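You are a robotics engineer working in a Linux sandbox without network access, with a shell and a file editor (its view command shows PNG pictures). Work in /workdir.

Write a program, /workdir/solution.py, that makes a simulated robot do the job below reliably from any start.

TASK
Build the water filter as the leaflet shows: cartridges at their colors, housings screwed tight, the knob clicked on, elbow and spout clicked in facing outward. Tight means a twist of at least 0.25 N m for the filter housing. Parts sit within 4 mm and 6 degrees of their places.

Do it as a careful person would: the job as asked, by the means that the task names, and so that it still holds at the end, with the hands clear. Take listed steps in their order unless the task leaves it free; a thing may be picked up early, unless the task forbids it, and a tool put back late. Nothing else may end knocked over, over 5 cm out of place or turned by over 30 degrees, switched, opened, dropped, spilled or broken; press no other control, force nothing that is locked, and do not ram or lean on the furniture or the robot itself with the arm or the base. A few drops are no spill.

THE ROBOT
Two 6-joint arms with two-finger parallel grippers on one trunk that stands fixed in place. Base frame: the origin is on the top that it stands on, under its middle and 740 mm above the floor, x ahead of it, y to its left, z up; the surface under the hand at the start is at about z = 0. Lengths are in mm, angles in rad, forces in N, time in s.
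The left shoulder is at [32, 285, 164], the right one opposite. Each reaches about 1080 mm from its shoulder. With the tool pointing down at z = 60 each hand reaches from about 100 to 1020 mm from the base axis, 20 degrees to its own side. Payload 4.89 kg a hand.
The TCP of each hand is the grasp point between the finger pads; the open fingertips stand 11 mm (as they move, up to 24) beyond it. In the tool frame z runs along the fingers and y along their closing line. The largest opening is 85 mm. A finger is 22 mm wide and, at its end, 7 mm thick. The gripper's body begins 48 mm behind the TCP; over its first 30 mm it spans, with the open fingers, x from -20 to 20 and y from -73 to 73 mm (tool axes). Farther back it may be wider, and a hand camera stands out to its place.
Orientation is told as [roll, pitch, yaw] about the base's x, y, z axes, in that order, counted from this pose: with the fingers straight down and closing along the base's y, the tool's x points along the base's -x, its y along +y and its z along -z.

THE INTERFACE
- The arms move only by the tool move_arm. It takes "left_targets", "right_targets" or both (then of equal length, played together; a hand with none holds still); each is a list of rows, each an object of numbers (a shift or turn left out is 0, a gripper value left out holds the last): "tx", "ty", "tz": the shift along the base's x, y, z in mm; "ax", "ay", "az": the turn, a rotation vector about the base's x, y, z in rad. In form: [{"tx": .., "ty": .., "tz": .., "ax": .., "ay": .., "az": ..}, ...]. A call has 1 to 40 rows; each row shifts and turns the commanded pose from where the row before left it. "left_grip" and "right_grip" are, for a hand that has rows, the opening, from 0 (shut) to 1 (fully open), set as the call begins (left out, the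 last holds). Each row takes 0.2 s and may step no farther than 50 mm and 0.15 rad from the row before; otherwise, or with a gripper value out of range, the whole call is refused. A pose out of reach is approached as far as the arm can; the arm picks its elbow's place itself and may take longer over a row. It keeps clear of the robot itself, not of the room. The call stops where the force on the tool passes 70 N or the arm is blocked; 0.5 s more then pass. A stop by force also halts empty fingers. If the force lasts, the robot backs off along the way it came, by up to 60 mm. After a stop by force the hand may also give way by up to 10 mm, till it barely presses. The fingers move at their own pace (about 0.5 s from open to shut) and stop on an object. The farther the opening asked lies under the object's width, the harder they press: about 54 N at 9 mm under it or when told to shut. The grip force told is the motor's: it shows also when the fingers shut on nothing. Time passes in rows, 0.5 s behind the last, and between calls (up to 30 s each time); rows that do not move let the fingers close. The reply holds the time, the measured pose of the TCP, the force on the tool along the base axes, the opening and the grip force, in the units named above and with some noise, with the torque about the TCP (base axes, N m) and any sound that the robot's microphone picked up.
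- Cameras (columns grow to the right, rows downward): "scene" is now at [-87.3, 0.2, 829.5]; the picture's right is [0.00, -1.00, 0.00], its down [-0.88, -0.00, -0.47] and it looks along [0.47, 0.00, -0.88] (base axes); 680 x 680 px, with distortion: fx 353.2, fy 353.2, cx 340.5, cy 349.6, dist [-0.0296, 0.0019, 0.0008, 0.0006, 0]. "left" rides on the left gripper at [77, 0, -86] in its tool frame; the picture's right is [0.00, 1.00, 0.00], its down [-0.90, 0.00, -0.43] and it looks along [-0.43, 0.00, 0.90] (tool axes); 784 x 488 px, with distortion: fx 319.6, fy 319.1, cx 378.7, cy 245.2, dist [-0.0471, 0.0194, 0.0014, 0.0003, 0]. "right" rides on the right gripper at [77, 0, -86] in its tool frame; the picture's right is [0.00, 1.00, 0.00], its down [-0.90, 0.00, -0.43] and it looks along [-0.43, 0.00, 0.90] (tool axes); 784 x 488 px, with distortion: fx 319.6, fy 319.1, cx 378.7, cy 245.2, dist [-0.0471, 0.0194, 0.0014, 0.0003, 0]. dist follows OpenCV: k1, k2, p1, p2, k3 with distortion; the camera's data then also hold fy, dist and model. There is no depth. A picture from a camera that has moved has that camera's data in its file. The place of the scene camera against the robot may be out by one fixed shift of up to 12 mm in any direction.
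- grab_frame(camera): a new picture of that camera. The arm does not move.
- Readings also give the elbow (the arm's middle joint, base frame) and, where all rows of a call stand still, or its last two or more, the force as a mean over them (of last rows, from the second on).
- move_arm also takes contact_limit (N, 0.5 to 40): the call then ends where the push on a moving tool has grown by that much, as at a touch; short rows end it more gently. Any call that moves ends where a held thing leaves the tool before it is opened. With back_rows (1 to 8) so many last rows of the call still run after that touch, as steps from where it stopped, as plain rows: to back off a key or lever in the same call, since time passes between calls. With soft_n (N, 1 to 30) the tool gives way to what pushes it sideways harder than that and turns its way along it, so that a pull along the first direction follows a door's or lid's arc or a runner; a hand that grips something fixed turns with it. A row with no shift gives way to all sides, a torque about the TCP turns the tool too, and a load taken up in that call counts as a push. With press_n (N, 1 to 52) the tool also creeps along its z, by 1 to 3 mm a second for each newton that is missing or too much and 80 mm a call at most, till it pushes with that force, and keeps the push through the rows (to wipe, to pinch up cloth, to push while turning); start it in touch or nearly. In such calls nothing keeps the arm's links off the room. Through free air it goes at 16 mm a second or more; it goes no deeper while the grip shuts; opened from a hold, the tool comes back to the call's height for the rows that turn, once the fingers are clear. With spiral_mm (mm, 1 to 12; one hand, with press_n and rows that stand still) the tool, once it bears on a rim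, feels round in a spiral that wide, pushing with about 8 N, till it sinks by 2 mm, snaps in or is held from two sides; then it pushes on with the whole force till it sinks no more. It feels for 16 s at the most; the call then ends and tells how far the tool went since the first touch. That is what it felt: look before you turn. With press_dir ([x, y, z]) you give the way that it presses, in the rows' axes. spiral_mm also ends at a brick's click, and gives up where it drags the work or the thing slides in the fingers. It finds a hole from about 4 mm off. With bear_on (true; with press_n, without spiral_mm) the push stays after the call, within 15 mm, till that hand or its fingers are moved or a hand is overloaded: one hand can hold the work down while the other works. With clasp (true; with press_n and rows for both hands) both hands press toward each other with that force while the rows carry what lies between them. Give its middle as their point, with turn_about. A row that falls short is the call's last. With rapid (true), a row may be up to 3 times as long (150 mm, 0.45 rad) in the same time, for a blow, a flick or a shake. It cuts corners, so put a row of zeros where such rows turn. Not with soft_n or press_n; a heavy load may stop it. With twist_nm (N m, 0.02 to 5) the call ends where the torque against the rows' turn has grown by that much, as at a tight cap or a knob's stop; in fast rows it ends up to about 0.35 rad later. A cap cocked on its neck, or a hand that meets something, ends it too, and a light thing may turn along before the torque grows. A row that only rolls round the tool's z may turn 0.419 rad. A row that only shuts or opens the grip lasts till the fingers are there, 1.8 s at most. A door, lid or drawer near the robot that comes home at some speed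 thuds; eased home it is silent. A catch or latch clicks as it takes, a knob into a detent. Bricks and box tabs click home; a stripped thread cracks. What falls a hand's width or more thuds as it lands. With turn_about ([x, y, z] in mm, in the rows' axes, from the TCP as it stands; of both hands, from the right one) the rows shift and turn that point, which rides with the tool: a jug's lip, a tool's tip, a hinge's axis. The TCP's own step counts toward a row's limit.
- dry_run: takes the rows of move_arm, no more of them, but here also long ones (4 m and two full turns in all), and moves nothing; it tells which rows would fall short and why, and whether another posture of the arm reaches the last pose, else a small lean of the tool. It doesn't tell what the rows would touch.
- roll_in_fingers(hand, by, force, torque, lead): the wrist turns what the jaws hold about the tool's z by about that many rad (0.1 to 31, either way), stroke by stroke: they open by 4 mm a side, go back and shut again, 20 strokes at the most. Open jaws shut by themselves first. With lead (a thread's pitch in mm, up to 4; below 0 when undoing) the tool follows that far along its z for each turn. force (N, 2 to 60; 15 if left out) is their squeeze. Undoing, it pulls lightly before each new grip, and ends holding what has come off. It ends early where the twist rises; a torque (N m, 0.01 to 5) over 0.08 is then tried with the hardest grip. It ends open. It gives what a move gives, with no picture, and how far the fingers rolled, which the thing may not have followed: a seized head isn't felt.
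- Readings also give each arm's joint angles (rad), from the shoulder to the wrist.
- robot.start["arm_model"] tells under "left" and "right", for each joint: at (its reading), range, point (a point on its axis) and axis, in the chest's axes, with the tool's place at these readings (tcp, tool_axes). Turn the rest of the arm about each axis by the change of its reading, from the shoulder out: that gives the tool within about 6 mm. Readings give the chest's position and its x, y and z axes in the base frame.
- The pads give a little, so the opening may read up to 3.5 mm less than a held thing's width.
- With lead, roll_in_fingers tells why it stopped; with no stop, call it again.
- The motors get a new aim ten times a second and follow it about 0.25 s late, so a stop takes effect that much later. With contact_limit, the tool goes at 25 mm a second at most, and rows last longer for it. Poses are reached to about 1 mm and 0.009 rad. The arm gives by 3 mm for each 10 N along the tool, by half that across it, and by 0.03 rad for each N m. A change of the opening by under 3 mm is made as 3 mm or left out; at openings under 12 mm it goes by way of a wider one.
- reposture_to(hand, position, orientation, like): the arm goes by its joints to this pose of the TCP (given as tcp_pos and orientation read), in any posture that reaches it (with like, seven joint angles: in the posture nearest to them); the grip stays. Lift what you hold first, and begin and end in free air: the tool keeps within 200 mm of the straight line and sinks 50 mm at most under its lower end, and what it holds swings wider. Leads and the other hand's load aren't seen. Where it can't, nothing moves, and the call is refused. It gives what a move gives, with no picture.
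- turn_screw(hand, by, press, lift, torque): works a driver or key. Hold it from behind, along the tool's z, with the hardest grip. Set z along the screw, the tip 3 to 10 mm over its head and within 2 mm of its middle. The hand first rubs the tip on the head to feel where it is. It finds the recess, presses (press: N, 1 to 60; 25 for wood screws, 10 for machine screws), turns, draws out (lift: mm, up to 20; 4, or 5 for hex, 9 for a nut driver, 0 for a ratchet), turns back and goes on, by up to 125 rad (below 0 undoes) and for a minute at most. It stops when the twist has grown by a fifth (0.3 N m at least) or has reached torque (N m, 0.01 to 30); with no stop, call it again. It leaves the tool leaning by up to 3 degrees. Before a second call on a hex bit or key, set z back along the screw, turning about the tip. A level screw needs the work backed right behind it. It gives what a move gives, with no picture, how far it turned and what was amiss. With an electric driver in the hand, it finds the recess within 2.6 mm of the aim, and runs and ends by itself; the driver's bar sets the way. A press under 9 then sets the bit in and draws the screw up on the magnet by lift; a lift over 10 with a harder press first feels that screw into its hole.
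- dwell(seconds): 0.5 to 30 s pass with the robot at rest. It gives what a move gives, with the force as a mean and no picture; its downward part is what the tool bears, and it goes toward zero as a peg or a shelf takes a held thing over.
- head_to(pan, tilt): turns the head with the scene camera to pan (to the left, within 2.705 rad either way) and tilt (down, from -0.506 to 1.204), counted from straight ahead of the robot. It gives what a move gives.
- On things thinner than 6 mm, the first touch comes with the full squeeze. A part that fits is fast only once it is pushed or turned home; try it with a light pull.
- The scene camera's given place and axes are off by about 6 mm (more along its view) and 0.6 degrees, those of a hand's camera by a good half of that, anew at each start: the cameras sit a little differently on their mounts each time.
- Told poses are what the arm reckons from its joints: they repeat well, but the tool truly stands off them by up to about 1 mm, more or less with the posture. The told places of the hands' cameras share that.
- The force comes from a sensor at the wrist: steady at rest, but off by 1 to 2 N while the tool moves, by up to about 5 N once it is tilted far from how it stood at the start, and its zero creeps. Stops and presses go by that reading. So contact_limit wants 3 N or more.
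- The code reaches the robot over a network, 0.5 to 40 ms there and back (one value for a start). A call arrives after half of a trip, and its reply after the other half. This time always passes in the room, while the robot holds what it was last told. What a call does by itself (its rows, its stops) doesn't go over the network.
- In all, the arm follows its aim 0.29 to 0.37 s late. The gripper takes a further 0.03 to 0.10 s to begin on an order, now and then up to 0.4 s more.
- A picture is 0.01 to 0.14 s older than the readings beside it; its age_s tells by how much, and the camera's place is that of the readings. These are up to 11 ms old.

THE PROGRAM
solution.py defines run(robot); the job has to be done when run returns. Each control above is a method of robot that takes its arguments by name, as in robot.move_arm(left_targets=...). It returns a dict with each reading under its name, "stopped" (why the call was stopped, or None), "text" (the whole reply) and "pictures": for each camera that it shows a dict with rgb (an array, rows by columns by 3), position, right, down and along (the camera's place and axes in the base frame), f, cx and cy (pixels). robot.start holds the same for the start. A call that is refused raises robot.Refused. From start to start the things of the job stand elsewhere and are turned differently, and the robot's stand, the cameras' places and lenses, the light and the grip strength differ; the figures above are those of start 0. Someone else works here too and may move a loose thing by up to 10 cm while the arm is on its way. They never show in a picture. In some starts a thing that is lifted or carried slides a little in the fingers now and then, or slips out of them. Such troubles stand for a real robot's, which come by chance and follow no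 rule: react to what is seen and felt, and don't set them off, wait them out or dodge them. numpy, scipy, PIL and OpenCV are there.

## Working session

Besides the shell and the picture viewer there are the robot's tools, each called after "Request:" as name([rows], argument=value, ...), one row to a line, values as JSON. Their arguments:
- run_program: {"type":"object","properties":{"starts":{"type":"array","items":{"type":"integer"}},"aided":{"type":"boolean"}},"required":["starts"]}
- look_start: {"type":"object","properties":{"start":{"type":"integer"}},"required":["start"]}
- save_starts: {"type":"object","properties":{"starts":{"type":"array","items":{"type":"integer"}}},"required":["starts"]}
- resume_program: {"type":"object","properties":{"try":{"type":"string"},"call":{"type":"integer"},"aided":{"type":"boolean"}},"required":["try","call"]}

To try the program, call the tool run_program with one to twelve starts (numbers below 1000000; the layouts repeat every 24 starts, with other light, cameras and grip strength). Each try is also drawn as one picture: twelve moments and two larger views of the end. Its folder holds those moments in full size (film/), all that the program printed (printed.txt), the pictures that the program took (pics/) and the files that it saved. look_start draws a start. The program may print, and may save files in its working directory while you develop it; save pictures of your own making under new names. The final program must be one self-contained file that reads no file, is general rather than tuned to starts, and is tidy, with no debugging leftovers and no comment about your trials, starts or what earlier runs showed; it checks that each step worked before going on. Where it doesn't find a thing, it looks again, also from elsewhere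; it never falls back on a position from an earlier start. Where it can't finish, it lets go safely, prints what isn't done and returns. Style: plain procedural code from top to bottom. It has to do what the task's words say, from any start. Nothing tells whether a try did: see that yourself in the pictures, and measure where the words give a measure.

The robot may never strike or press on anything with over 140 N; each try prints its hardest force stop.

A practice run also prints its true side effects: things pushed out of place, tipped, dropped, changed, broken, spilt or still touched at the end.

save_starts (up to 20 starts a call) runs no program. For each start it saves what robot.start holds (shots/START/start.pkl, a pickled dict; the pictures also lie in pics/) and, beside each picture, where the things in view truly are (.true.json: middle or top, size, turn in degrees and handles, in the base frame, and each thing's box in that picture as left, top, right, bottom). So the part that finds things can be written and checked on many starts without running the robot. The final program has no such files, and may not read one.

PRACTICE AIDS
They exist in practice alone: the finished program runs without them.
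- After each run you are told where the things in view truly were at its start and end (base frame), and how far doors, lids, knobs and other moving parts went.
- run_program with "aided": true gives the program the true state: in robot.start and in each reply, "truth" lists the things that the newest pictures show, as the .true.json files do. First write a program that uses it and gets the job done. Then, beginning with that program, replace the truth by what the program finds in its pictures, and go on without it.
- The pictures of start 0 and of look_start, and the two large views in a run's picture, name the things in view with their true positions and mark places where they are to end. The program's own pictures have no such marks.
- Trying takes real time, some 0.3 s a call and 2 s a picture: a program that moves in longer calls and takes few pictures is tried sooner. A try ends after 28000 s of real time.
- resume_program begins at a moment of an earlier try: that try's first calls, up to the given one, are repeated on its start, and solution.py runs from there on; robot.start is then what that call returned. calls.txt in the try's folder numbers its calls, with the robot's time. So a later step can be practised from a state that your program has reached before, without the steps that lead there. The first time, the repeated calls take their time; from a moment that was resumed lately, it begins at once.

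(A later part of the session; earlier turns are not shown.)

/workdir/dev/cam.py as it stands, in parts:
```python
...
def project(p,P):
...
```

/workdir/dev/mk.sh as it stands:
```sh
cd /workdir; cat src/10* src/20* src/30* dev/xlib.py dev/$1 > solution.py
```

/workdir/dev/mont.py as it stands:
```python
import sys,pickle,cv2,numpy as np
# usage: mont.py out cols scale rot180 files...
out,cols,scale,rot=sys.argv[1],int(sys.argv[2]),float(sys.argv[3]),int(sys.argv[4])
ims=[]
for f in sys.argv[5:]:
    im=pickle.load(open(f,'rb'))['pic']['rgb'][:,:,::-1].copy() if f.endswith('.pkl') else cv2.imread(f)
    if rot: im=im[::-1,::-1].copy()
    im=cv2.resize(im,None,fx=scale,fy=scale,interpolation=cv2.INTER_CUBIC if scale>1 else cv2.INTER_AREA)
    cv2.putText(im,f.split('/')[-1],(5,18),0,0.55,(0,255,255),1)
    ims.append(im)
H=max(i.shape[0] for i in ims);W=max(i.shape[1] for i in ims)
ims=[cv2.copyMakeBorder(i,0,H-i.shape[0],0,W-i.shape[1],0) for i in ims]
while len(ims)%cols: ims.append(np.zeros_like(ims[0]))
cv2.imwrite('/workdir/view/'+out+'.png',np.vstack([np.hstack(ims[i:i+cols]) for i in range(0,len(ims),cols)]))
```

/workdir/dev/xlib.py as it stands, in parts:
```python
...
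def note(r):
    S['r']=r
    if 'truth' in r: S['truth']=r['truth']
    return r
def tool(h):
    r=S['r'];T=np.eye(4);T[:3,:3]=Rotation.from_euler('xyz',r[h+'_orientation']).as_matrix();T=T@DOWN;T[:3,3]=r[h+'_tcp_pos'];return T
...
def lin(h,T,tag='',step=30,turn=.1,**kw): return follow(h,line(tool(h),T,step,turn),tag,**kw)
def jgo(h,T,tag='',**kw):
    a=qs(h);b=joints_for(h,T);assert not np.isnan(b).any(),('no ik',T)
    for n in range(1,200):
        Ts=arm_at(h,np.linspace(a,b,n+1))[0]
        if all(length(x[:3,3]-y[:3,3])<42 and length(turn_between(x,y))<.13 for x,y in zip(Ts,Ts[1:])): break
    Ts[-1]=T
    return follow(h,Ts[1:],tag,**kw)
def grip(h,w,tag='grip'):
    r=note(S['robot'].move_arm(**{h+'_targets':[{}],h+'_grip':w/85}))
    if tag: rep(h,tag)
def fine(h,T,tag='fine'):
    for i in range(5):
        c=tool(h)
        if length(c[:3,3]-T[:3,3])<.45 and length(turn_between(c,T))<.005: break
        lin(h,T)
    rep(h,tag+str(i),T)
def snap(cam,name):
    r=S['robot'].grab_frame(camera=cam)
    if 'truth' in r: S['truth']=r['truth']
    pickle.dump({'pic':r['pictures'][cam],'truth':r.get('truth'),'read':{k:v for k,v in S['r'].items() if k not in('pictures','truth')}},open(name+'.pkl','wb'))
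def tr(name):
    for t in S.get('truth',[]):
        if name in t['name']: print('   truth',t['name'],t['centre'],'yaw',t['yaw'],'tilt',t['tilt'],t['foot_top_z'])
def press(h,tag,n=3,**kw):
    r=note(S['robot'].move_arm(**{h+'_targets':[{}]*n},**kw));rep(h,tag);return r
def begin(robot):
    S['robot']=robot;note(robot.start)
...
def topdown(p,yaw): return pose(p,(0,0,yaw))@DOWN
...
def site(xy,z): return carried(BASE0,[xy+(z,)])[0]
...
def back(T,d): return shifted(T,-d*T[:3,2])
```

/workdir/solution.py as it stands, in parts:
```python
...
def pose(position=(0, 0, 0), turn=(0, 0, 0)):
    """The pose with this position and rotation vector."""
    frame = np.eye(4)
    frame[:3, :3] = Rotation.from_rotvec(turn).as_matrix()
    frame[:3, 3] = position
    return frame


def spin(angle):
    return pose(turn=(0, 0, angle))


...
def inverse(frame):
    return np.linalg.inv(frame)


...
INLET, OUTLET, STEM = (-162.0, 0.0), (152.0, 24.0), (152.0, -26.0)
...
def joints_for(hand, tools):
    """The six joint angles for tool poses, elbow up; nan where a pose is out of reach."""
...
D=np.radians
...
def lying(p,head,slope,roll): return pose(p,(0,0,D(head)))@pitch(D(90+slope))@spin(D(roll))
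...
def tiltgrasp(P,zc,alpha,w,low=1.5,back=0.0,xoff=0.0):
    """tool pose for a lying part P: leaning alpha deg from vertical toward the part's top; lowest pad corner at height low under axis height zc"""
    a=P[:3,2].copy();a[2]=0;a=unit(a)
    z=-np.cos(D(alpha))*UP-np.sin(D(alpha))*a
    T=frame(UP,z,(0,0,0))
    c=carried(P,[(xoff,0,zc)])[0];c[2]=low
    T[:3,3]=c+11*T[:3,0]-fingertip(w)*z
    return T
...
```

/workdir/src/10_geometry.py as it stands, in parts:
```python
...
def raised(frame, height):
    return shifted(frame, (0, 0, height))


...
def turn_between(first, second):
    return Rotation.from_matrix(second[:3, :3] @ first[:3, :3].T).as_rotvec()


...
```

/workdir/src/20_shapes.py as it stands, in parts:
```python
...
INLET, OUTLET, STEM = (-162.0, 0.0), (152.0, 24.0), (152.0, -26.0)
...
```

```bash
cd /workdir; grep -v "272.0, 393\|604.0, 307\|^left_\|^right_" runs/024_start0/printed.txt | cut -c1-200; python3 - <<'EOF'
import pickle,cv2,numpy as np,sys
sys.path.insert(0,'dev');from cam import *
ims=[]
for n in ('knob0','knob1'):
    p=pickle.load(open(f'runs/024_start0/{n}.pkl','rb'))['pic']
    u,v=project(p,[354.5,-123.9,12]).astype(int)
    ims.append(cv2.resize(np.clip(p['rgb'][v-60:v+60,u-60:u+60,::-1]*1.8,0,255).astype('u1'),None,fx=5,fy=5,interpolation=cv2.INTER_CUBIC))
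cv2.imwrite('view/a.png',np.hstack(ims))
EOF
```

```text
fast 0.717 t 270.2 [ 174.6 -110.3  141.1]  F [1.6, 0.4, 1.9] M [0.12, 0.09, -0.3] w 53.6 33.0 stopped in row 7 (left hand): the torque grew by the amount asked; the commanded pose is now the measured 
   truth filter housing [175.0, -110.0, 92.0] yaw -3.0 tilt 0 [35.0, 149.0]
turn 0.719 t 271.4 [ 174.8 -110.2  141.3]  F [-0.8, 3.0, 13.8] M [0.42, 0.08, 0.33] w 53.6 32.4  
turn 0.703 t 272.7 [ 174.8 -110.2  141.3]  F [-0.6, 3.0, 10.6] M [-0.32, 0.15, 0.31] w 53.6 32.3  
turn 0.686 t 273.9 [ 174.8 -110.2  141.2]  F [-1.2, 3.5, 13.0] M [-0.13, 0.16, 0.62] w 53.6 32.7  
   truth filter housing [175.0, -110.0, 92.0] yaw -5.0 tilt 0 [35.0, 149.0]
   truth water filter base [177.0, -10.0, 33.0] yaw 89.0 tilt 0 [0.0, 65.0]
grip t 275.8 [ 174.8 -110.2  141.2]  F [1.0, -0.5, 0.7] M [0.07, 0.14, -0.01] w 70.4 0.0  
   truth filter housing [175.0, -110.0, 92.0] yaw -5.0 tilt 0 [35.0, 149.0]
grip t 281.0 [ 174.7 -110.2  141.5]  F [1.5, -1.6, 0.4] M [-0.36, 0.24, -0.27] w 53.6 31.7  
undo 0.688 t 282.2 [ 174.7 -110.2  141.4]  F [0.1, 2.0, 10.7] M [-0.24, 0.13, -0.17] w 53.6 32.2  
undo 0.689 t 283.4 [ 174.7 -110.2  141.3]  F [0.1, 2.9, 9.1] M [-0.4, 0.24, -0.22] w 53.6 32.4  
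undo 0.703 t 284.7 [ 174.8 -110.2  141.2]  F [0.1, 0.6, 8.1] M [0.33, -0.06, -0.46] w 53.6 32.3  
undo 0.717 t 285.9 [ 174.8 -110.2  141.1]  F [0.1, 1.9, 12.8] M [0.46, 0.09, -0.33] w 53.6 32.6  
undo 0.740 t 287.1 [ 174.8 -110.2  141.1]  F [-0.6, 1.9, 10.2] M [0.0, -0.01, -0.21] w 53.6 31.9  
undo 0.757 t 288.4 [ 174.8 -110.2  141.1]  F [-0.5, 2.7, 12.2] M [0.14, 0.09, -0.1] w 53.6 32.4  
undo 0.773 t 289.6 [ 174.8 -110.2  141.1]  F [-0.4, 2.9, 13.5] M [0.29, 0.16, -0.07] w 53.6 32.4  
undo 0.789 t 290.8 [ 174.8 -110.2  141.1]  F [-1.4, 3.3, 12.6] M [0.09, -0.1, -0.08] w 53.6 32.2  
undo 0.805 t 292.1 [ 174.8 -110.2  141.1]  F [-0.7, 2.7, 11.9] M [0.13, 0.15, -0.06] w 53.6 32.2  
undo 0.822 t 293.3 [ 174.8 -110.2  141.1]  F [-0.4, 3.3, 12.4] M [0.01, 0.2, -0.04] w 53.6 31.5  
undo 0.834 t 294.5 [ 174.8 -110.2  141.1]  F [-0.4, 3.1, 12.3] M [0.12, 0.14, -0.07] w 53.6 32.0  
undo 0.848 t 295.7 [ 174.8 -110.2  141.1]  F [-0.6, 3.0, 12.6] M [0.01, 0.2, -0.07] w 53.6 31.8  
   truth filter housing [175.0, -110.0, 92.0] yaw 4.0 tilt 0 [35.0, 149.0]
   truth water filter base [176.0, -10.0, 33.0] yaw 89.0 tilt 0 [0.0, 65.0]
grip t 297.2 [ 174.8 -110.2  141.1]  F [0.8, 0.2, 0.5] M [-0.01, 0.1, -0.02] w 70.4 0.0  
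up t 298.9 [ 174.6 -109.8  256.3] ('err', array([-0.2,  0.4, -4.8]), array([0., 0., 0.])) F [0.8, 0.1, -0.2] M [-0.03, 0.11, -0.02] w 70.4 0.1  
park t 302.5 [349.4 299.6 300. ] ('err', array([-0.6, -0.4,  0. ]), array([-0.23,  0.29,  0.12])) F [-0.5, -0.5, -0.2] M [0.09, -0.07, -0.02] w 70.4 0.1  
w t 305.1 [ 385.1 -112.5   51. ] ('err', array([ 0.11,  0.3 , -0.23]), array([-0.18,  0.05, -0.04])) F [0.0, 1.2, -0.9] M [-0.13, 0.05, 0.06] w 84.8 0.1  
w t 306.8 [ 362.5 -121.6   62.8] ('err', array([ 0.03, -0.6 ,  0.6 ]), array([ 0.07, -0.19,  0.11])) F [-0.6, -1.0, -1.1] M [0.16, -0.09, 0.0] w 84.8 0.1  
   truth flow knob [354.0, -124.0, 11.0] yaw -126.0 tilt 0 [0.0, 22.0]
```

View /workdir/view/a.png

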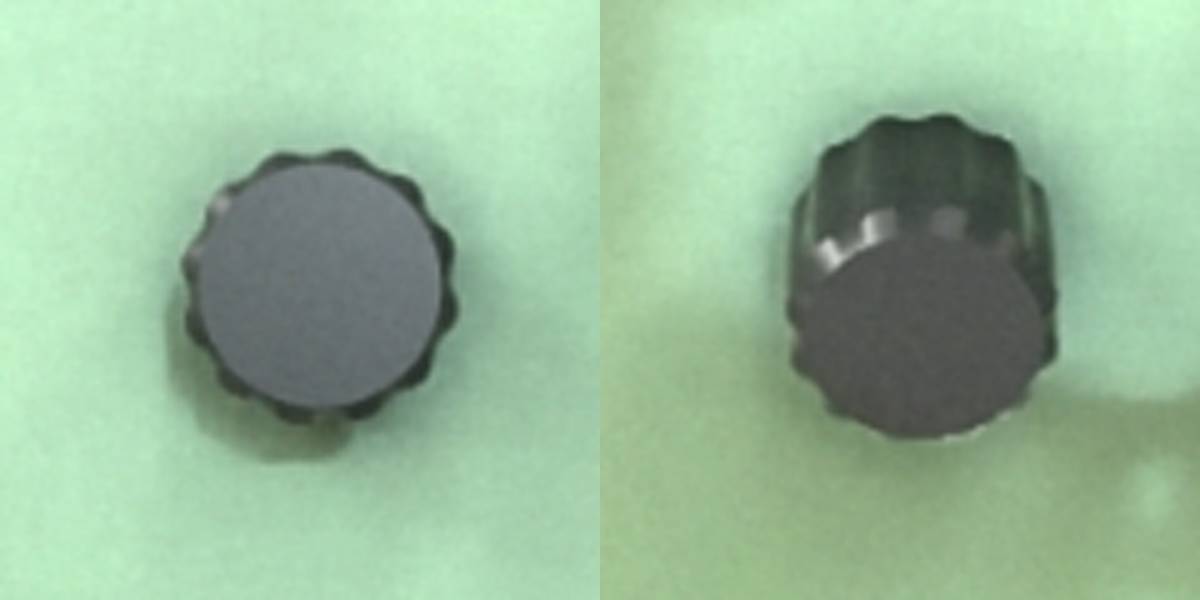

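```bash
cd /workdir; tail -2 runs/024_start0/calls.txt
cat > dev/x3.py <<'EOF'
def run(robot):
    begin(robot);h='right'
    T=topdown((354.5,-123.9,120),0)
    jgo(h,T,'over',grip=44)
    p0=tool(h)[:3,3].copy();R0=tool(h)
    for size in (20,2,.5):
        E=[]
        for i in range(10):
            note(robot.move_arm(right_targets=[{'tz':size*(-1)**i}]))
            E.append(np.r_[tool(h)[:3,3]-p0-[0,0,size*(i%2==0)],np.degrees(turn_between(R0,tool(h)))])
        print(size);print(np.array(E))
    lin(h,topdown((354.5,-123.9,28),0),'at');grip(h,16);snap(h,'k0');tr('knob')
    lin(h,topdown((354.5,-123.9,220),0),'up');snap(h,'k1');tr('knob')
    at=site(STEM,0)+[-.3,0,0];print(at)
    jgo(h,topdown(at+[0,0,220],0),'over')
    lin(h,topdown(at+[0,0,75],0),'above');fine(h,topdown(at+[0,0,75],0));snap(h,'k2');tr('knob')
    lin(h,topdown(at+[0,0,55],0),'down',contact_limit=5);snap(h,'k3');tr('knob')
    for n in (8,15,22,30,40):
        r=press(h,'p%d'%n,n=5,press_n=n)
        if 'heard' in r['text']:break
    snap(h,'k4');tr('knob');tr('base')
    grip(h,44);lin(h,raised(tool(h),150),'up');snap(h,'k5');tr('knob');tr('spout')
EOF
sh dev/mk.sh x3.py
```

```text
263 306.8 s move_arm
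264 306.8 s grab_frame
```

Request:
resume_program(try="024_start0", call=263, aided=true)

```text
start 0: the program ran to its end; ended at 356 s after 53 calls; force stops 0; side effects: none; picture: runs/025_start0/film.png
truly, at the start (base frame, mm): water filter base middle [177.0, -10.0, 33.0], turned 89.0 degrees; seal ring middle [281.0, -266.0, 15.0], turned -80.0 degrees; white filter cartridge middle [358.0, 122.0, 45.0], turned 51.0 degrees; seal ring middle [296.0, -349.0, 15.0], turned -80.0 degrees; black filter cartridge middle [404.0, 474.0, 45.0], turned -133.0 degrees; seal ring middle [311.0, -432.0, 15.0], turned -80.0 degrees; green filter cartridge middle [172.0, 278.0, 45.0], turned 60.0 degrees; filter housing middle [364.0, 258.0, 28.0], turned 39.0 degrees; filter housing middle [272.0, 393.0, 28.0], turned 173.0 degrees; filter housing middle [604.0, 307.0, 28.0], turned -35.0 degrees; inlet elbow middle [432.0, -217.0, 9.0], turned -32.0 degrees; flow knob middle [354.0, -124.0, 11.0], turned -126.0 degrees; filter spout middle [533.0, -439.0, 10.0], turned -20.0 degrees; water filter leaflet middle [594.0, 10.0, 133.0], turned -87.0 degrees; spout holder middle [457.0, -389.0, 11.0], turned -79.0 degrees
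truly, at the end (base frame, mm): water filter base middle [176.0, -10.0, 33.0], turned 89.0 degrees; seal ring middle [175.0, -110.0, 33.0], turned -90.0 degrees; white filter cartridge middle [175.0, -111.0, 95.0], turned -39.0 degrees; seal ring middle [300.0, -349.0, 15.0], turned -79.0 degrees; black filter cartridge middle [177.0, -21.0, 95.0], turned 136.0 degrees; seal ring middle [179.0, 70.0, 33.0], turned -87.0 degrees; green filter cartridge middle [190.0, 285.0, 45.0], turned 47.0 degrees; filter housing middle [175.0, -110.0, 92.0], turned 4.0 degrees; filter housing middle [272.0, 393.0, 28.0], turned 173.0 degrees; filter housing middle [604.0, 307.0, 28.0], turned -35.0 degrees; inlet elbow middle [173.0, -181.0, 55.0], turned 87.0 degrees; flow knob middle [205.0, 141.0, 41.0], turned -125.0 degrees; filter spout middle [533.0, -439.0, 10.0], turned -20.0 degrees; water filter leaflet middle [594.0, 10.0, 133.0], turned -87.0 degrees
1  0.06]
 [ 0.   -0.2   0.4  -0.    0.11  0.06]
 [ 0.   -0.2  -0.1  -0.    0.11  0.06]
 [ 0.   -0.2   0.4  -0.    0.11  0.06]
 [ 0.   -0.2  -0.1  -0.    0.11  0.06]
 [ 0.   -0.2   0.4  -0.    0.11  0.06]]
at t 334.3 [ 355.1 -123.3   27.5] ('err', array([ 0.6,  0.6, -0.5]), array([-0.11,  0.11, -0.29])) F [-0.5, -0.1, -1.0] M [0.03, -0.07, 0.01] w 44.0 0.1  
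grip t 335.4 [ 354.9 -123.4   27.4]  F [-0.4, 0.0, -0.4] M [0.02, -0.03, 0.01] w 26.8 50.2  
   truth flow knob [354.0, -124.0, 11.0] yaw -126.0 tilt 0 [0.0, 22.0]
up t 337.4 [ 354.2 -124.4  220. ] ('err', array([-0.3, -0.5,  0. ]), array([ 0.  , -0.11,  0.17])) F [-1.2, -0.4, -1.0] M [0.07, -0.16, -0.01] w 26.8 50.6  
   truth flow knob [354.0, -124.0, 204.0] yaw -126.0 tilt 0 [193.0, 215.0]
[205.91 141.27   0.  ]
over t 339.9 [205.1 141.6 219.8] ('err', array([-0.81,  0.33, -0.2 ]), array([0.17, 0.23, 0.17])) F [0.2, -1.1, -1.1] M [0.19, 0.04, 0.0] w 26.8 50.0  
above t 341.5 [207.2 140.2  74.4] ('err', array([ 1.29, -1.07, -0.6 ]), array([ 0.11, -0.17, -0.29])) F [0.0, -0.6, -0.1] M [0.1, 0.01, 0.01] w 26.8 50.8  
fine4 t 345.7 [206.3 142.   75.2] ('err', array([0.39, 0.73, 0.2 ]), array([ 0.  ,  0.29, -0.23])) F [0.3, 0.3, -0.7] M [-0.03, 0.04, 0.0] w 26.8 50.2  
   truth flow knob [206.0, 142.0, 59.0] yaw -126.0 tilt 0 [48.0, 70.0]
down t 347.3 [205.7 141.   58.5] ('err', array([-0.21, -0.27,  3.5 ]), array([ 0.  , -0.17,  0.29])) F [0.1, -0.5, 0.3] M [0.1, 0.01, 0.0] w 26.8 50.5 stopped in row 1 (right hand): the force on the tool changed by as much as was asked; the commanded pose now lies on the row's line, as far along as the tool go 
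   truth flow knob [205.0, 141.0, 43.0] yaw -125.0 tilt 1 [31.0, 54.0]
p8 t 349.0 [206.  141.7  58.4]  F [-0.5, -1.6, 7.1] M [0.05, 0.03, 0.01] w 26.8 50.1  
p15 t 350.6 [206.3 141.6  58.3]  F [-1.4, -1.7, 13.9] M [0.08, 0.07, 0.01] w 26.8 50.4  
p22 t 352.3 [206.  141.5  57.3]  F [-2.7, -3.8, 19.1] M [-0.11, 0.08, -0.03] w 26.8 50.3  ['heard: snap']
   truth flow knob [205.0, 141.0, 41.0] yaw -125.0 tilt 0 [30.0, 52.0]
   truth water filter base [176.0, -10.0, 33.0] yaw 89.0 tilt 0 [0.0, 65.0]
grip t 354.1 [206.  141.5  57.3]  F [0.2, -0.3, -0.8] M [0.05, 0.02, 0.0] w 44.4 0.1  
up t 355.8 [205.8 141.1 199.2] ('err', array([-0.2, -0.4, -8.1]), array([0., 0., 0.])) F [-1.2, 0.1, -1.1] M [0.0, -0.17, -0.01] w 44.4 0.0  
   truth flow knob [205.0, 141.0, 41.0] yaw -125.0 tilt 0 [30.0, 52.0]
   truth filter spout [533.0, -439.0, 10.0] yaw -20.0 tilt 95 [-12.0, 33.0]
```

```bash
cd /workdir; grep -v "272.0, 393\|604.0, 307\|^left_\|^right_" runs/025_start0/printed.txt | cut -c1-250;  tail -2 runs/025_start0/calls.txt; python3 dev/mont.py a 2 1 0 runs/025_start0/k{1,2,4,5}.pkl
```

```text
over t 308.0 [ 354.3 -123.6  119.6] ('err', array([-0.2,  0.3, -0.4]), array([ 0.  , -0.11,  0.11])) F [0.1, -0.3, -0.9] M [0.05, 0.02, -0.03] w 44.0 0.0  
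20
[[-0.2  -0.1  -0.2  -0.   -0.    0.06]
 [ 0.2  -0.2  -0.5  -0.    0.11  0.06]
 [-0.2  -0.3  -0.3  -0.   -0.    0.06]
 [-0.1   0.    0.3  -0.    0.11  0.06]
 [-0.1  -0.1  -0.3  -0.   -0.    0.06]
 [-0.2  -0.1  -0.2  -0.    0.11  0.06]
 [-0.2  -0.3   0.   -0.   -0.    0.06]
 [ 0.3  -0.2  -0.4  -0.    0.11  0.06]
 [ 0.1  -0.2  -0.5  -0.   -0.    0.06]
 [ 0.1   0.   -0.1  -0.    0.11  0.06]]
2
[[ 0.3   0.    0.   -0.   -0.    0.06]
 [-0.2  -0.1  -0.1  -0.    0.11  0.06]
 [ 0.2  -0.3  -0.4  -0.   -0.    0.06]
 [ 0.1  -0.1  -0.4  -0.    0.11  0.06]
 [ 0.1   0.   -0.2  -0.   -0.    0.06]
 [ 0.2  -0.1  -0.5  -0.    0.11  0.06]
 [ 0.1  -0.1  -0.5  -0.   -0.    0.06]
 [-0.1  -0.2  -0.5  -0.    0.11  0.06]
 [ 0.   -0.1  -0.1  -0.   -0.    0.06]
 [-0.3  -0.2  -0.5  -0.    0.11  0.06]]
0.5
[[ 0.   -0.2   0.   -0.    0.11  0.06]
 [ 0.   -0.2   0.4  -0.    0.11  0.06]
 [ 0.   -0.2  -0.1  -0.    0.11  0.06]
 [ 0.   -0.2   0.4  -0.    0.11  0.06]
 [ 0.   -0.2  -0.1  -0.    0.11  0.06]
 [ 0.   -0.2   0.4  -0.    0.11  0.06]
 [ 0.   -0.2  -0.1  -0.    0.11  0.06]
 [ 0.   -0.2   0.4  -0.    0.11  0.06]
 [ 0.   -0.2  -0.1  -0.    0.11  0.06]
 [ 0.   -0.2   0.4  -0.    0.11  0.06]]
at t 334.3 [ 355.1 -123.3   27.5] ('err', array([ 0.6,  0.6, -0.5]), array([-0.11,  0.11, -0.29])) F [-0.5, -0.1, -1.0] M [0.03, -0.07, 0.01] w 44.0 0.1  
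grip t 335.4 [ 354.9 -123.4   27.4]  F [-0.4, 0.0, -0.4] M [0.02, -0.03, 0.01] w 26.8 50.2  
   truth flow knob [354.0, -124.0, 11.0] yaw -126.0 tilt 0 [0.0, 22.0]
up t 337.4 [ 354.2 -124.4  220. ] ('err', array([-0.3, -0.5,  0. ]), array([ 0.  , -0.11,  0.17])) F [-1.2, -0.4, -1.0] M [0.07, -0.16, -0.01] w 26.8 50.6  
   truth flow knob [354.0, -124.0, 204.0] yaw -126.0 tilt 0 [193.0, 215.0]
[205.91 141.27   0.  ]
over t 339.9 [205.1 141.6 219.8] ('err', array([-0.81,  0.33, -0.2 ]), array([0.17, 0.23, 0.17])) F [0.2, -1.1, -1.1] M [0.19, 0.04, 0.0] w 26.8 50.0  
above t 341.5 [207.2 140.2  74.4] ('err', array([ 1.29, -1.07, -0.6 ]), array([ 0.11, -0.17, -0.29])) F [0.0, -0.6, -0.1] M [0.1, 0.01, 0.01] w 26.8 50.8  
fine4 t 345.7 [206.3 142.   75.2] ('err', array([0.39, 0.73, 0.2 ]), array([ 0.  ,  0.29, -0.23])) F [0.3, 0.3, -0.7] M [-0.03, 0.04, 0.0] w 26.8 50.2  
   truth flow knob [206.0, 142.0, 59.0] yaw -126.0 tilt 0 [48.0, 70.0]
down t 347.3 [205.7 141.   58.5] ('err', array([-0.21, -0.27,  3.5 ]), array([ 0.  , -0.17,  0.29])) F [0.1, -0.5, 0.3] M [0.1, 0.01, 0.0] w 26.8 50.5 stopped in row 1 (right hand): the force on the tool changed by as much as was asked; the commanded
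   truth flow knob [205.0, 141.0, 43.0] yaw -125.0 tilt 1 [31.0, 54.0]
p8 t 349.0 [206.  141.7  58.4]  F [-0.5, -1.6, 7.1] M [0.05, 0.03, 0.01] w 26.8 50.1  
p15 t 350.6 [206.3 141.6  58.3]  F [-1.4, -1.7, 13.9] M [0.08, 0.07, 0.01] w 26.8 50.4  
p22 t 352.3 [206.  141.5  57.3]  F [-2.7, -3.8, 19.1] M [-0.11, 0.08, -0.03] w 26.8 50.3  ['heard: snap']
   truth flow knob [205.0, 141.0, 41.0] yaw -125.0 tilt 0 [30.0, 52.0]
   truth water filter base [176.0, -10.0, 33.0] yaw 89.0 tilt 0 [0.0, 65.0]
grip t 354.1 [206.  141.5  57.3]  F [0.2, -0.3, -0.8] M [0.05, 0.02, 0.0] w 44.4 0.1  
up t 355.8 [205.8 141.1 199.2] ('err', array([-0.2, -0.4, -8.1]), array([0., 0., 0.])) F [-1.2, 0.1, -1.1] M [0.0, -0.17, -0.01] w 44.4 0.0  
   truth flow knob [205.0, 141.0, 41.0] yaw -125.0 tilt 0 [30.0, 52.0]
   truth filter spout [533.0, -439.0, 10.0] yaw -20.0 tilt 95 [-12.0, 33.0]
315 355.8 s move_arm
316 355.8 s grab_frame
```

View /workdir/view/a.png

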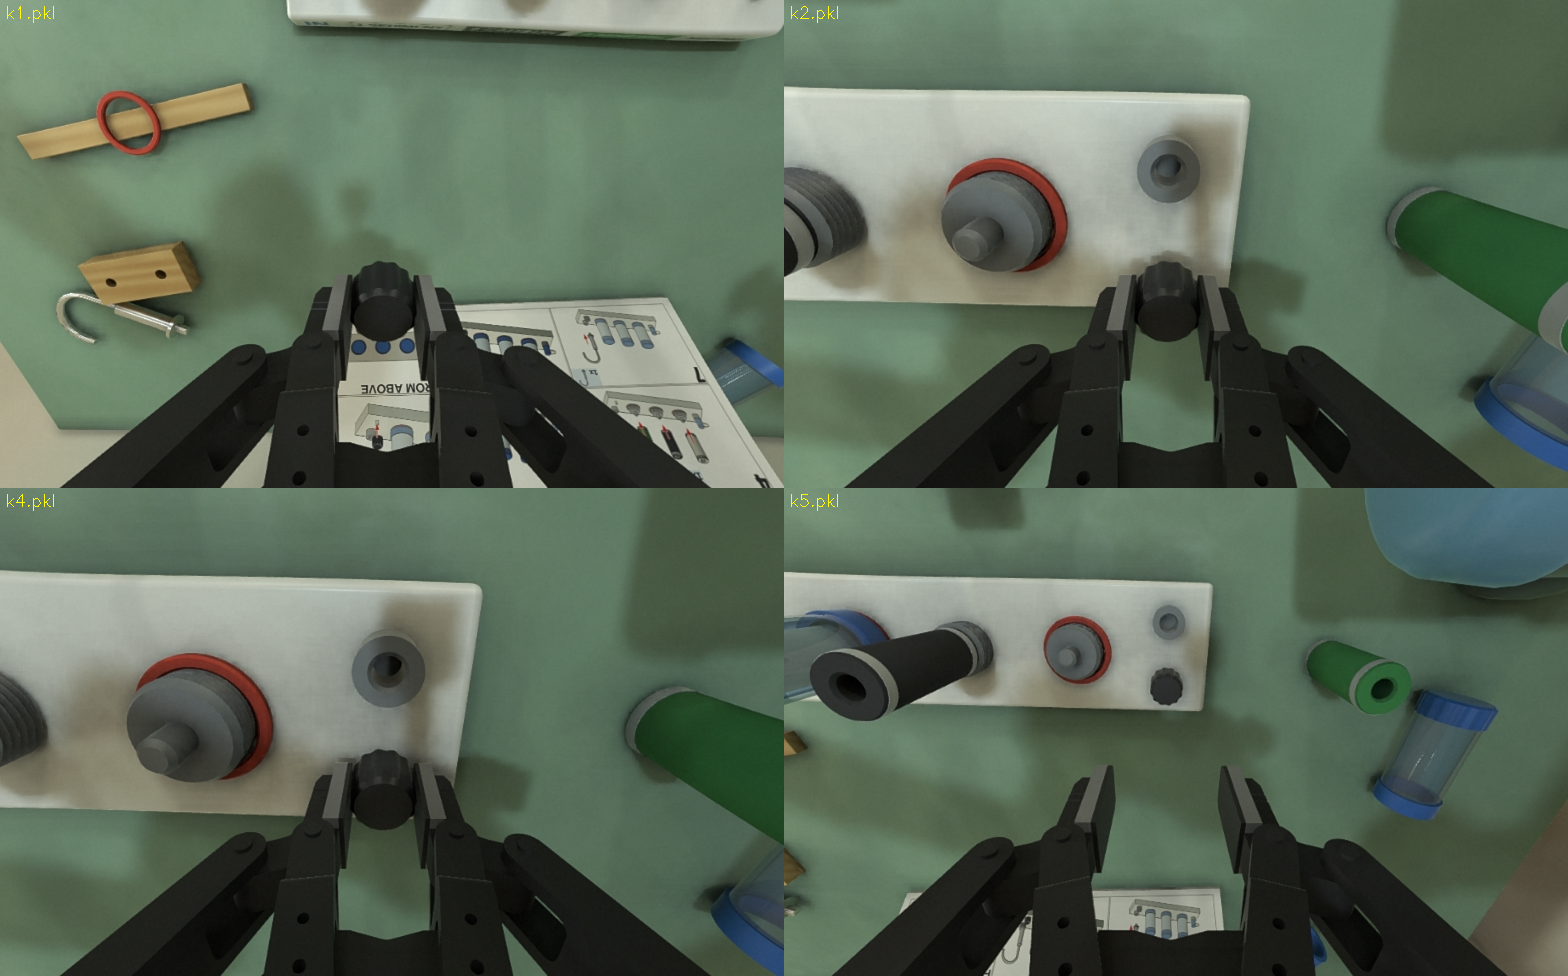

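```bash
cd /workdir
cat > dev/x3.py <<'EOF'
def run(robot):
    begin(robot);h='right'
    E=lying((534.2,-354.7,14.7),-109.6,4.8,91)
    jgo(h,topdown((350,-200,300),0),'via',grip=34)
    best=[]
    for flip in (0,np.pi):
        G=tiltgrasp(E,55,40,18,low=2)@spin(flip)
        H=inverse(G)@E
        print(flip,joints_for(h,G),H)
        for yaw in range(-180,180,15):
            print('  ',yaw,joints_for(h,pose(site(OUTLET,40),(0,0,D(yaw)))@inverse(H)))
EOF
sh dev/mk.sh x3.py; cat > dev/t9.py <<'EOF'
exec(open('/workdir/solution.py').read())
h='right'
E=lying((534.2,-354.7,14.7),-109.6,4.8,91)
for flip in (0,np.pi):
    G=tiltgrasp(E,55,40,18,low=2)@spin(flip)
    H=inverse(G)@E
    print(flip,joints_for(h,G),H)
    for yaw in range(-180,180,15):
        print('  ',yaw,joints_for(h,pose(site(OUTLET,40),(0,0,D(yaw)))@inverse(H)))
EOF
python3 dev/t9.py
```

```text
0 [-0.66  0.25  2.35  2.35  0.91  1.17] [[ 0.01  0.58 -0.82 39.15]
 [ 1.   -0.02  0.    0.  ]
 [-0.01 -0.82 -0.58 50.1 ]
 [ 0.    0.    0.    1.  ]]
   -180 [ 0.93  0.44  2.48  3.78  1.07 -0.4 ]
   -165 [ 0.81  0.4   2.45  3.5   0.81 -0.73]
   -150 [ 0.76  0.35  2.37  3.05  0.66 -1.16]
   -135 [ 0.74  0.32  2.22  2.5   0.61 -1.62]
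   -120 [ 0.76  0.37  2.02  2.02  0.66 -2.02]
   -105 [ 0.8   0.45  1.81  1.67  0.77 -2.32]
   -90 [ 0.85  0.56  1.6   1.41  0.9  -2.54]
   -75 [ 0.91  0.66  1.4   1.22  1.04 -2.71]
   -60 [ 0.98  0.75  1.22  1.08  1.19 -2.85]
   -45 [ 1.05  0.83  1.07  0.97  1.34 -2.97]
   -30 [nan nan nan nan nan nan]
   -15 [nan nan nan nan nan nan]
   0 [1.27 0.91 0.93 0.9  1.8  2.98]
   15 [1.34 0.87 1.   0.98 1.95 2.85]
   30 [1.4  0.81 1.14 1.11 2.11 2.71]
   45 [1.46 0.73 1.31 1.3  2.25 2.53]
   60 [1.5  0.63 1.51 1.57 2.38 2.3 ]
   75 [1.53 0.55 1.72 1.94 2.49 1.98]
   90 [1.55 0.51 1.92 2.44 2.53 1.56]
   105 [1.53 0.5  2.08 2.96 2.47 1.1 ]
   120 [1.48 0.51 2.21 3.39 2.31 0.7 ]
   135 [1.39 0.5  2.32 3.68 2.06 0.39]
   150 [1.25 0.49 2.41 3.84 1.75 0.13]
   165 [ 1.08  0.47  2.47  3.88  1.4  -0.12]
3.141592653589793 [-0.66  0.25  2.35  2.35  0.91 -1.97] [[ -0.01  -0.58   0.82 -39.15]
 [ -1.     0.02   0.     0.  ]
 [ -0.01  -0.82  -0.58  50.1 ]
 [  0.     0.     0.     1.  ]]
   -180 [0.93 0.44 2.48 3.78 1.07 2.75]
   -165 [0.81 0.4  2.45 3.5  0.81 2.41]
   -150 [0.76 0.35 2.37 3.05 0.66 1.99]
   -135 [0.74 0.32 2.22 2.5  0.61 1.52]
   -120 [0.76 0.37 2.02 2.02 0.66 1.12]
   -105 [0.8  0.45 1.81 1.67 0.77 0.82]
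   -90 [0.85 0.56 1.6  1.41 0.9  0.6 ]
   -75 [0.91 0.66 1.4  1.22 1.04 0.43]
   -60 [0.98 0.75 1.22 1.08 1.19 0.29]
   -45 [1.05 0.83 1.07 0.97 1.34 0.17]
   -30 [1.13 0.89 0.97 0.9  1.49 0.06]
   -15 [ 1.2   0.92  0.91  0.88  1.65 -0.05]
   0 [ 1.27  0.91  0.93  0.9   1.8  -0.17]
   15 [ 1.34  0.87  1.    0.98  1.95 -0.29]
   30 [ 1.4   0.81  1.14  1.11  2.11 -0.43]
   45 [ 1.46  0.73  1.31  1.3   2.25 -0.61]
   60 [ 1.5   0.63  1.51  1.57  2.38 -0.84]
   75 [ 1.53  0.55  1.72  1.94  2.49 -1.16]
   90 [ 1.55  0.51  1.92  2.44  2.53 -1.58]
   105 [ 1.53  0.5   2.08  2.96  2.47 -2.04]
   120 [ 1.48  0.51  2.21  3.39  2.31 -2.44]
   135 [ 1.39  0.5   2.32  3.68  2.06 -2.75]
   150 [nan nan nan nan nan nan]
   165 [nan nan nan nan nan nan]
```

```bash
cd /workdir; cat > dev/x3.py <<'EOF'
def run(robot):
    begin(robot);h='right'
    jgo('left',topdown((520,470,340),0),'park')
    E=lying((534.2,-354.7,14.7),-109.6,4.8,91)
    G=tiltgrasp(E,55,40,18,low=2)
    jgo(h,topdown((350,-200,300),0),'via',grip=34)
    jgo(h,raised(back(G,60),120),'above');snap(h,'s0')
    lin(h,back(G,60),'pre');snap(h,'s1')
    lin(h,G,'at');snap(h,'s2');grip(h,8);snap(h,'s3');tr('spout')
    H=inverse(tool(h))@E
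    lin(h,raised(tool(h),250),'lift');snap(h,'s4');tr('spout')
    at=site(OUTLET,0)+[-.3,0,0]
    P=lambda z:pose(at+[0,0,z],(0,0,D(-45)))@inverse(H)
    jgo(h,P(260),'over');snap(h,'s5');tr('spout')
    lin(h,P(55),'above');snap(h,'s6');snap('scene','s7');tr('spout');print(at,(tool(h)@H)[:3,3]);print(H.tolist())
EOF
sh dev/mk.sh x3.py
```

```text
(no output)
```

Request:
resume_program(try="025_start0", call=315, aided=true)

```text
start 0: the program ran to its end; ended at 382 s after 18 calls; force stops 0; side effects: wf spout is still touched; picture: runs/026_start0/film.png
truly, at the start (base frame, mm): water filter base middle [177.0, -10.0, 33.0], turned 89.0 degrees; seal ring middle [281.0, -266.0, 15.0], turned -80.0 degrees; white filter cartridge middle [358.0, 122.0, 45.0], turned 51.0 degrees; seal ring middle [296.0, -349.0, 15.0], turned -80.0 degrees; black filter cartridge middle [404.0, 474.0, 45.0], turned -133.0 degrees; seal ring middle [311.0, -432.0, 15.0], turned -80.0 degrees; green filter cartridge middle [172.0, 278.0, 45.0], turned 60.0 degrees; filter housing middle [364.0, 258.0, 28.0], turned 39.0 degrees; filter housing middle [272.0, 393.0, 28.0], turned 173.0 degrees; filter housing middle [604.0, 307.0, 28.0], turned -35.0 degrees; inlet elbow middle [432.0, -217.0, 9.0], turned -32.0 degrees; flow knob middle [354.0, -124.0, 11.0], turned -126.0 degrees; filter spout middle [533.0, -439.0, 10.0], turned -20.0 degrees; water filter leaflet middle [594.0, 10.0, 133.0], turned -87.0 degrees; spout holder middle [457.0, -389.0, 11.0], turned -79.0 degrees
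truly, at the end (base frame, mm): water filter base middle [176.0, -10.0, 33.0], turned 89.0 degrees; seal ring middle [175.0, -110.0, 33.0], turned -90.0 degrees; white filter cartridge middle [175.0, -111.0, 95.0], turned -39.0 degrees; seal ring middle [300.0, -349.0, 15.0], turned -79.0 degrees; black filter cartridge middle [177.0, -21.0, 95.0], turned 136.0 degrees; seal ring middle [179.0, 70.0, 33.0], turned -87.0 degrees; green filter cartridge middle [190.0, 285.0, 45.0], turned 47.0 degrees; filter housing middle [175.0, -110.0, 92.0], turned 4.0 degrees; filter housing middle [272.0, 393.0, 28.0], turned 173.0 degrees; filter housing middle [604.0, 307.0, 28.0], turned -35.0 degrees; flow knob middle [205.0, 141.0, 41.0], turned -125.0 degrees; filter spout middle [177.0, 124.0, 245.0], turned -43.0 degrees
park t 357.8 [520.7 471.2 340. ] ('err', array([0.7, 1.2, 0. ]), array([-0.29,  0.11,  0.11])) F [0.0, -0.8, 0.1] M [0.13, 0.0, -0.01] w 70.4 0.0  
via t 360.8 [ 349.6 -199.9  300.5] ('err', array([-0.4,  0.1,  0.5]), array([ 0.06, -0.  , -0.23])) F [-0.8, 0.3, -0.3] M [-0.01, -0.1, -0.01] w 34.4 0.1  
above t 364.7 [ 500.2 -450.   193.3] ('err', array([-0.2 , -0.38, -0.58]), array([ 0.46, -0.21,  0.07])) F [-2.0, -0.1, 1.1] M [-0.12, -0.15, -0.14] w 34.4 0.1  
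pre t 366.1 [ 500.7 -449.6   73.9] ('err', array([0.3 , 0.02, 0.02]), array([-0.28,  0.1 , -0.01])) F [-2.3, -0.9, 1.3] M [-0.06, -0.19, -0.15] w 34.4 0.0  
at t 367.2 [ 513.3 -413.2   27.8] ('err', array([-0.04,  0.09, -0.11]), array([-0.18,  0.72,  0.11])) F [-0.6, 0.4, -0.3] M [-0.11, -0.05, -0.05] w 34.4 0.0  
grip t 368.3 [ 513.  -412.4   27.6]  F [-1.3, -0.4, 1.7] M [-0.14, -0.07, -0.08] w 16.8 43.3  
   truth filter spout [533.0, -439.0, 10.0] yaw -20.0 tilt 95 [-12.0, 33.0]
   truth spout holder [453.0, -384.0, 11.0] yaw -82.0 tilt 0 [0.0, 22.0]
lift t 370.7 [ 513.1 -413.2  278.9] ('err', array([ 0.1, -0.8,  1.3]), array([ 0.27, -0.1 , -0.11])) F [-2.3, -0.6, 0.5] M [-0.08, -0.19, -0.17] w 16.8 42.8  
   truth filter spout [533.0, -440.0, 262.0] yaw -20.0 tilt 95 [239.0, 285.0]
   truth spout holder [453.0, -384.0, 11.0] yaw -82.0 tilt 0 [0.0, 22.0]
over t 380.4 [168.8 155.6 319.4] ('err', array([ 0.36,  0.42, -0.77]), array([-0.36,  0.08,  0.07])) F [0.8, 1.3, -4.0] M [-0.28, 0.33, 0.04] w 16.8 42.9  
   truth filter spout [177.0, 125.0, 339.0] yaw -43.0 tilt 1 [258.0, 421.0]
above t 381.9 [168.8 155.2 225.3] ('err', array([  0.36,   0.02, 110.13]), array([ 0.09,  0.13, -0.04])) F [0.3, 1.5, -3.4] M [-0.25, 0.23, 0.11] w 16.8 42.6  ['right hand out of reach, approached as far as the arm can: row 4 (row 4: the arm would meet the other arm; short by 23.0 mm and 0.0 rad)']
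   truth filter spout [177.0, 124.0, 245.0] yaw -43.0 tilt 0 [164.0, 326.0]
[155.92 142.23   0.  ] [156.14 142.36 165.13]
[[0.008571041394184652, 0.5738083625059287, -0.8189447480554986, 38.94900073338523], [0.9998721738737328, -0.015972103186661413, -0.0007265210327822413, 0.6331321693029395], [-0.013497153864263723, -0.8188338384788818, -0.5738719123632948, 49.27184272509963], [0.0, 0.0, 0.0, 1.0]]
```

```bash
cd /workdir; grep -v "272.0, 393\|604.0, 307\|^left_\|^right_" runs/026_start0/printed.txt | cut -c1-450;  tail -3 runs/026_start0/calls.txt; python3 dev/mont.py a 2 1 0 runs/026_start0/s{1,2,3,4,5,6}.pkl
```

```text
park t 357.8 [520.7 471.2 340. ] ('err', array([0.7, 1.2, 0. ]), array([-0.29,  0.11,  0.11])) F [0.0, -0.8, 0.1] M [0.13, 0.0, -0.01] w 70.4 0.0  
via t 360.8 [ 349.6 -199.9  300.5] ('err', array([-0.4,  0.1,  0.5]), array([ 0.06, -0.  , -0.23])) F [-0.8, 0.3, -0.3] M [-0.01, -0.1, -0.01] w 34.4 0.1  
above t 364.7 [ 500.2 -450.   193.3] ('err', array([-0.2 , -0.38, -0.58]), array([ 0.46, -0.21,  0.07])) F [-2.0, -0.1, 1.1] M [-0.12, -0.15, -0.14] w 34.4 0.1  
pre t 366.1 [ 500.7 -449.6   73.9] ('err', array([0.3 , 0.02, 0.02]), array([-0.28,  0.1 , -0.01])) F [-2.3, -0.9, 1.3] M [-0.06, -0.19, -0.15] w 34.4 0.0  
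at t 367.2 [ 513.3 -413.2   27.8] ('err', array([-0.04,  0.09, -0.11]), array([-0.18,  0.72,  0.11])) F [-0.6, 0.4, -0.3] M [-0.11, -0.05, -0.05] w 34.4 0.0  
grip t 368.3 [ 513.  -412.4   27.6]  F [-1.3, -0.4, 1.7] M [-0.14, -0.07, -0.08] w 16.8 43.3  
   truth filter spout [533.0, -439.0, 10.0] yaw -20.0 tilt 95 [-12.0, 33.0]
   truth spout holder [453.0, -384.0, 11.0] yaw -82.0 tilt 0 [0.0, 22.0]
lift t 370.7 [ 513.1 -413.2  278.9] ('err', array([ 0.1, -0.8,  1.3]), array([ 0.27, -0.1 , -0.11])) F [-2.3, -0.6, 0.5] M [-0.08, -0.19, -0.17] w 16.8 42.8  
   truth filter spout [533.0, -440.0, 262.0] yaw -20.0 tilt 95 [239.0, 285.0]
   truth spout holder [453.0, -384.0, 11.0] yaw -82.0 tilt 0 [0.0, 22.0]
over t 380.4 [168.8 155.6 319.4] ('err', array([ 0.36,  0.42, -0.77]), array([-0.36,  0.08,  0.07])) F [0.8, 1.3, -4.0] M [-0.28, 0.33, 0.04] w 16.8 42.9  
   truth filter spout [177.0, 125.0, 339.0] yaw -43.0 tilt 1 [258.0, 421.0]
above t 381.9 [168.8 155.2 225.3] ('err', array([  0.36,   0.02, 110.13]), array([ 0.09,  0.13, -0.04])) F [0.3, 1.5, -3.4] M [-0.25, 0.23, 0.11] w 16.8 42.6  ['right hand out of reach, approached as far as the arm can: row 4 (row 4: the arm would meet the other arm; short by 23.0 mm and 0.0 rad)']
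   truth filter spout [177.0, 124.0, 245.0] yaw -43.0 tilt 0 [164.0, 326.0]
[155.92 142.23   0.  ] [156.14 142.36 165.13]
[[0.008571041394184652, 0.5738083625059287, -0.8189447480554986, 38.94900073338523], [0.9998721738737328, -0.015972103186661413, -0.0007265210327822413, 0.6331321693029395], [-0.013497153864263723, -0.8188338384788818, -0.5738719123632948, 49.27184272509963], [0.0, 0.0, 0.0, 1.0]]
331 381.9 s move_arm
332 381.9 s grab_frame
333 381.9 s grab_frame
```

View /workdir/view/a.png

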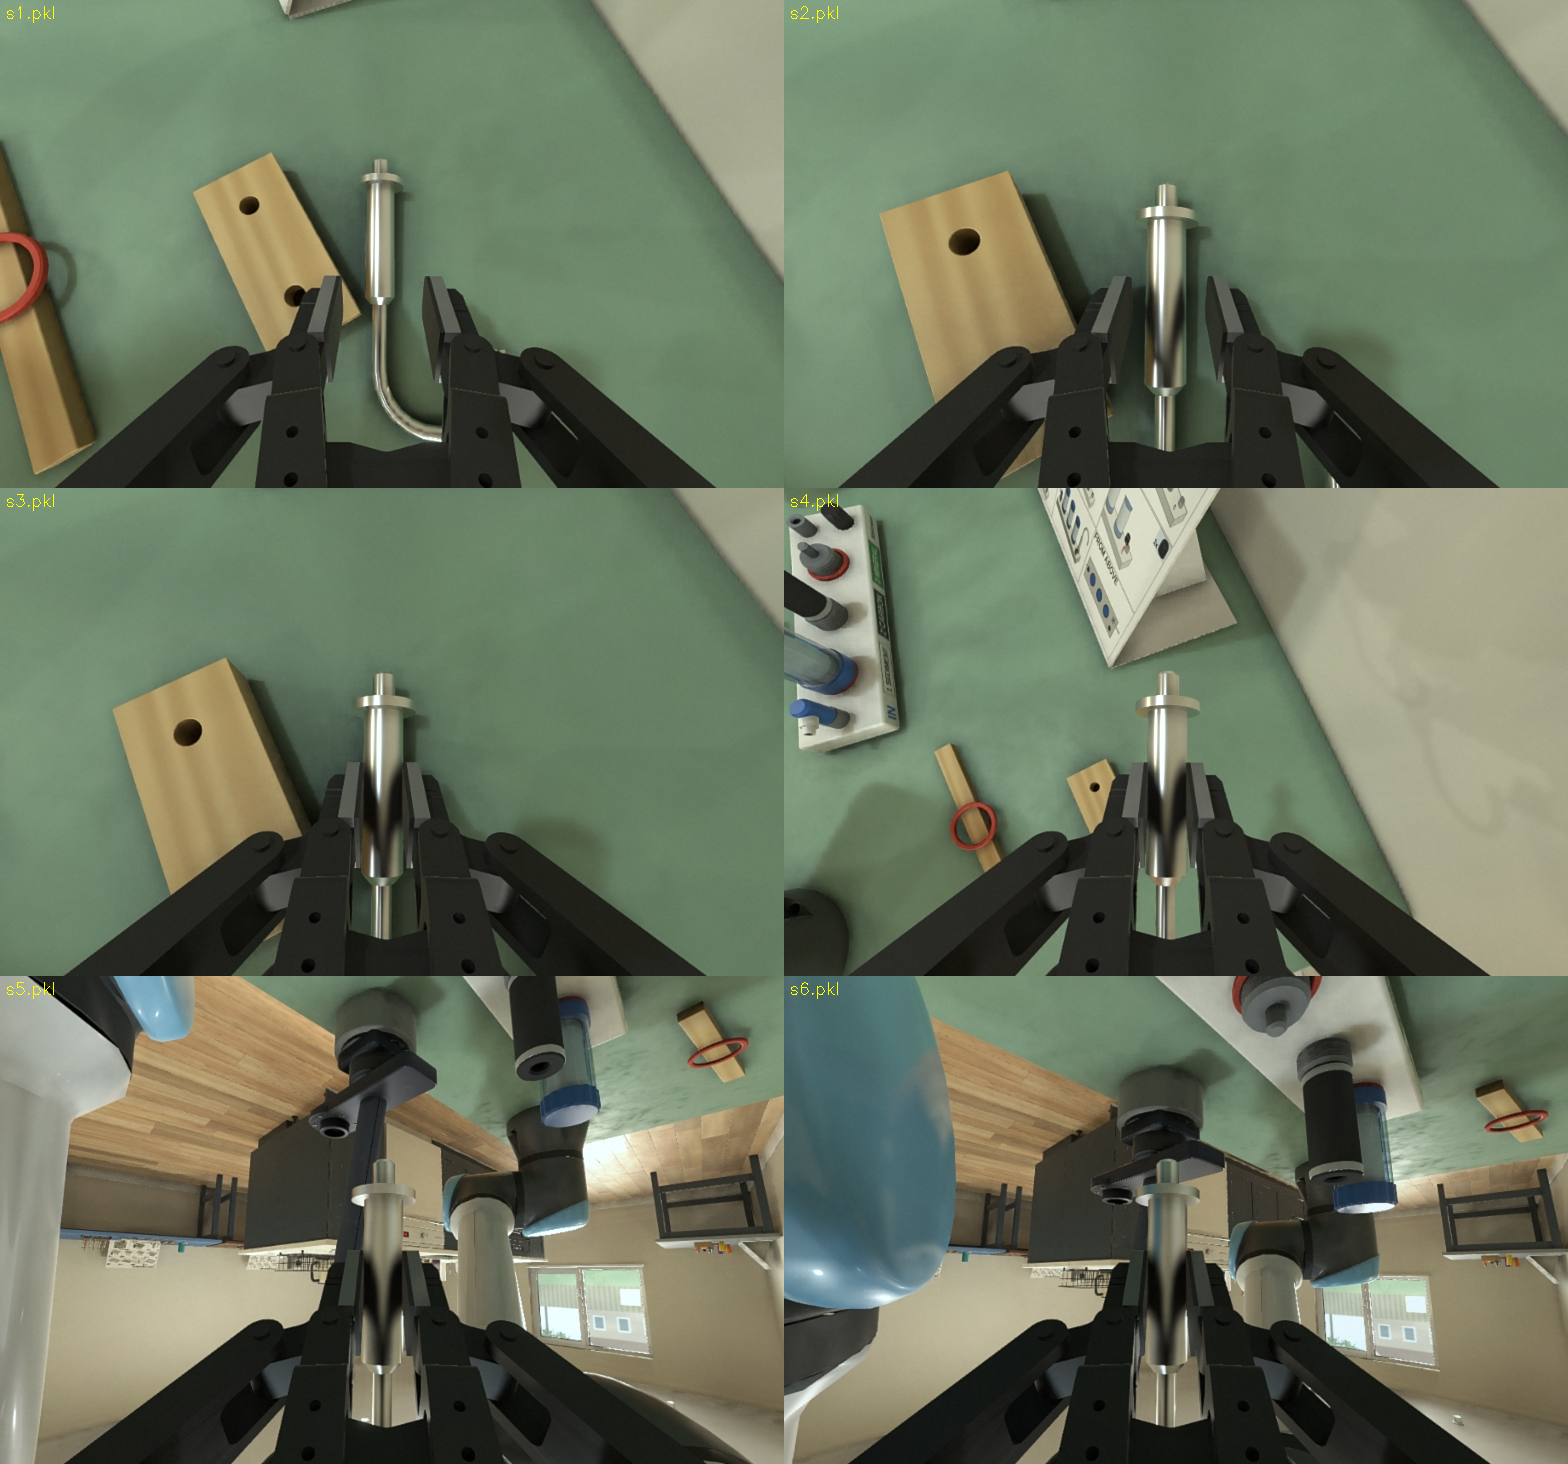

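```bash
cd /workdir; cat > dev/x3.py <<'EOF'
def run(robot):
    begin(robot);h='right'
    H=np.array([[0.008571041394184652, 0.5738083625059287, -0.8189447480554986, 38.94900073338523], [0.9998721738737328, -0.015972103186661413, -0.0007265210327822413, 0.6331321693029395], [-0.013497153864263723, -0.8188338384788818, -0.5738719123632948, 49.27184272509963], [0.0, 0.0, 0.0, 1.0]])
    at=site(OUTLET,0)+[-.3,0,0]
    P=lambda z:pose(at+[0,0,z],(0,0,D(-90)))@inverse(H)
    lin(h,P(200),'over')
    lin(h,P(55),'above');snap(h,'s6');snap('scene','s7');tr('spout');print(at,(tool(h)@H)[:3,3])
    lin(h,P(28),'in',contact_limit=5);print((tool(h)@H)[:3,3]);snap('scene','s8');tr('spout');tr('base')
    grip(h,40);lin(h,back(tool(h),70),'back');snap(h,'s9');snap('scene','s10');tr('spout')
    for yaw in (0,180): print(joints_for(h,topdown(at+[0,0,200],D(90+yaw))))
EOF
sh dev/mk.sh x3.py
```

```text
(no output)
```

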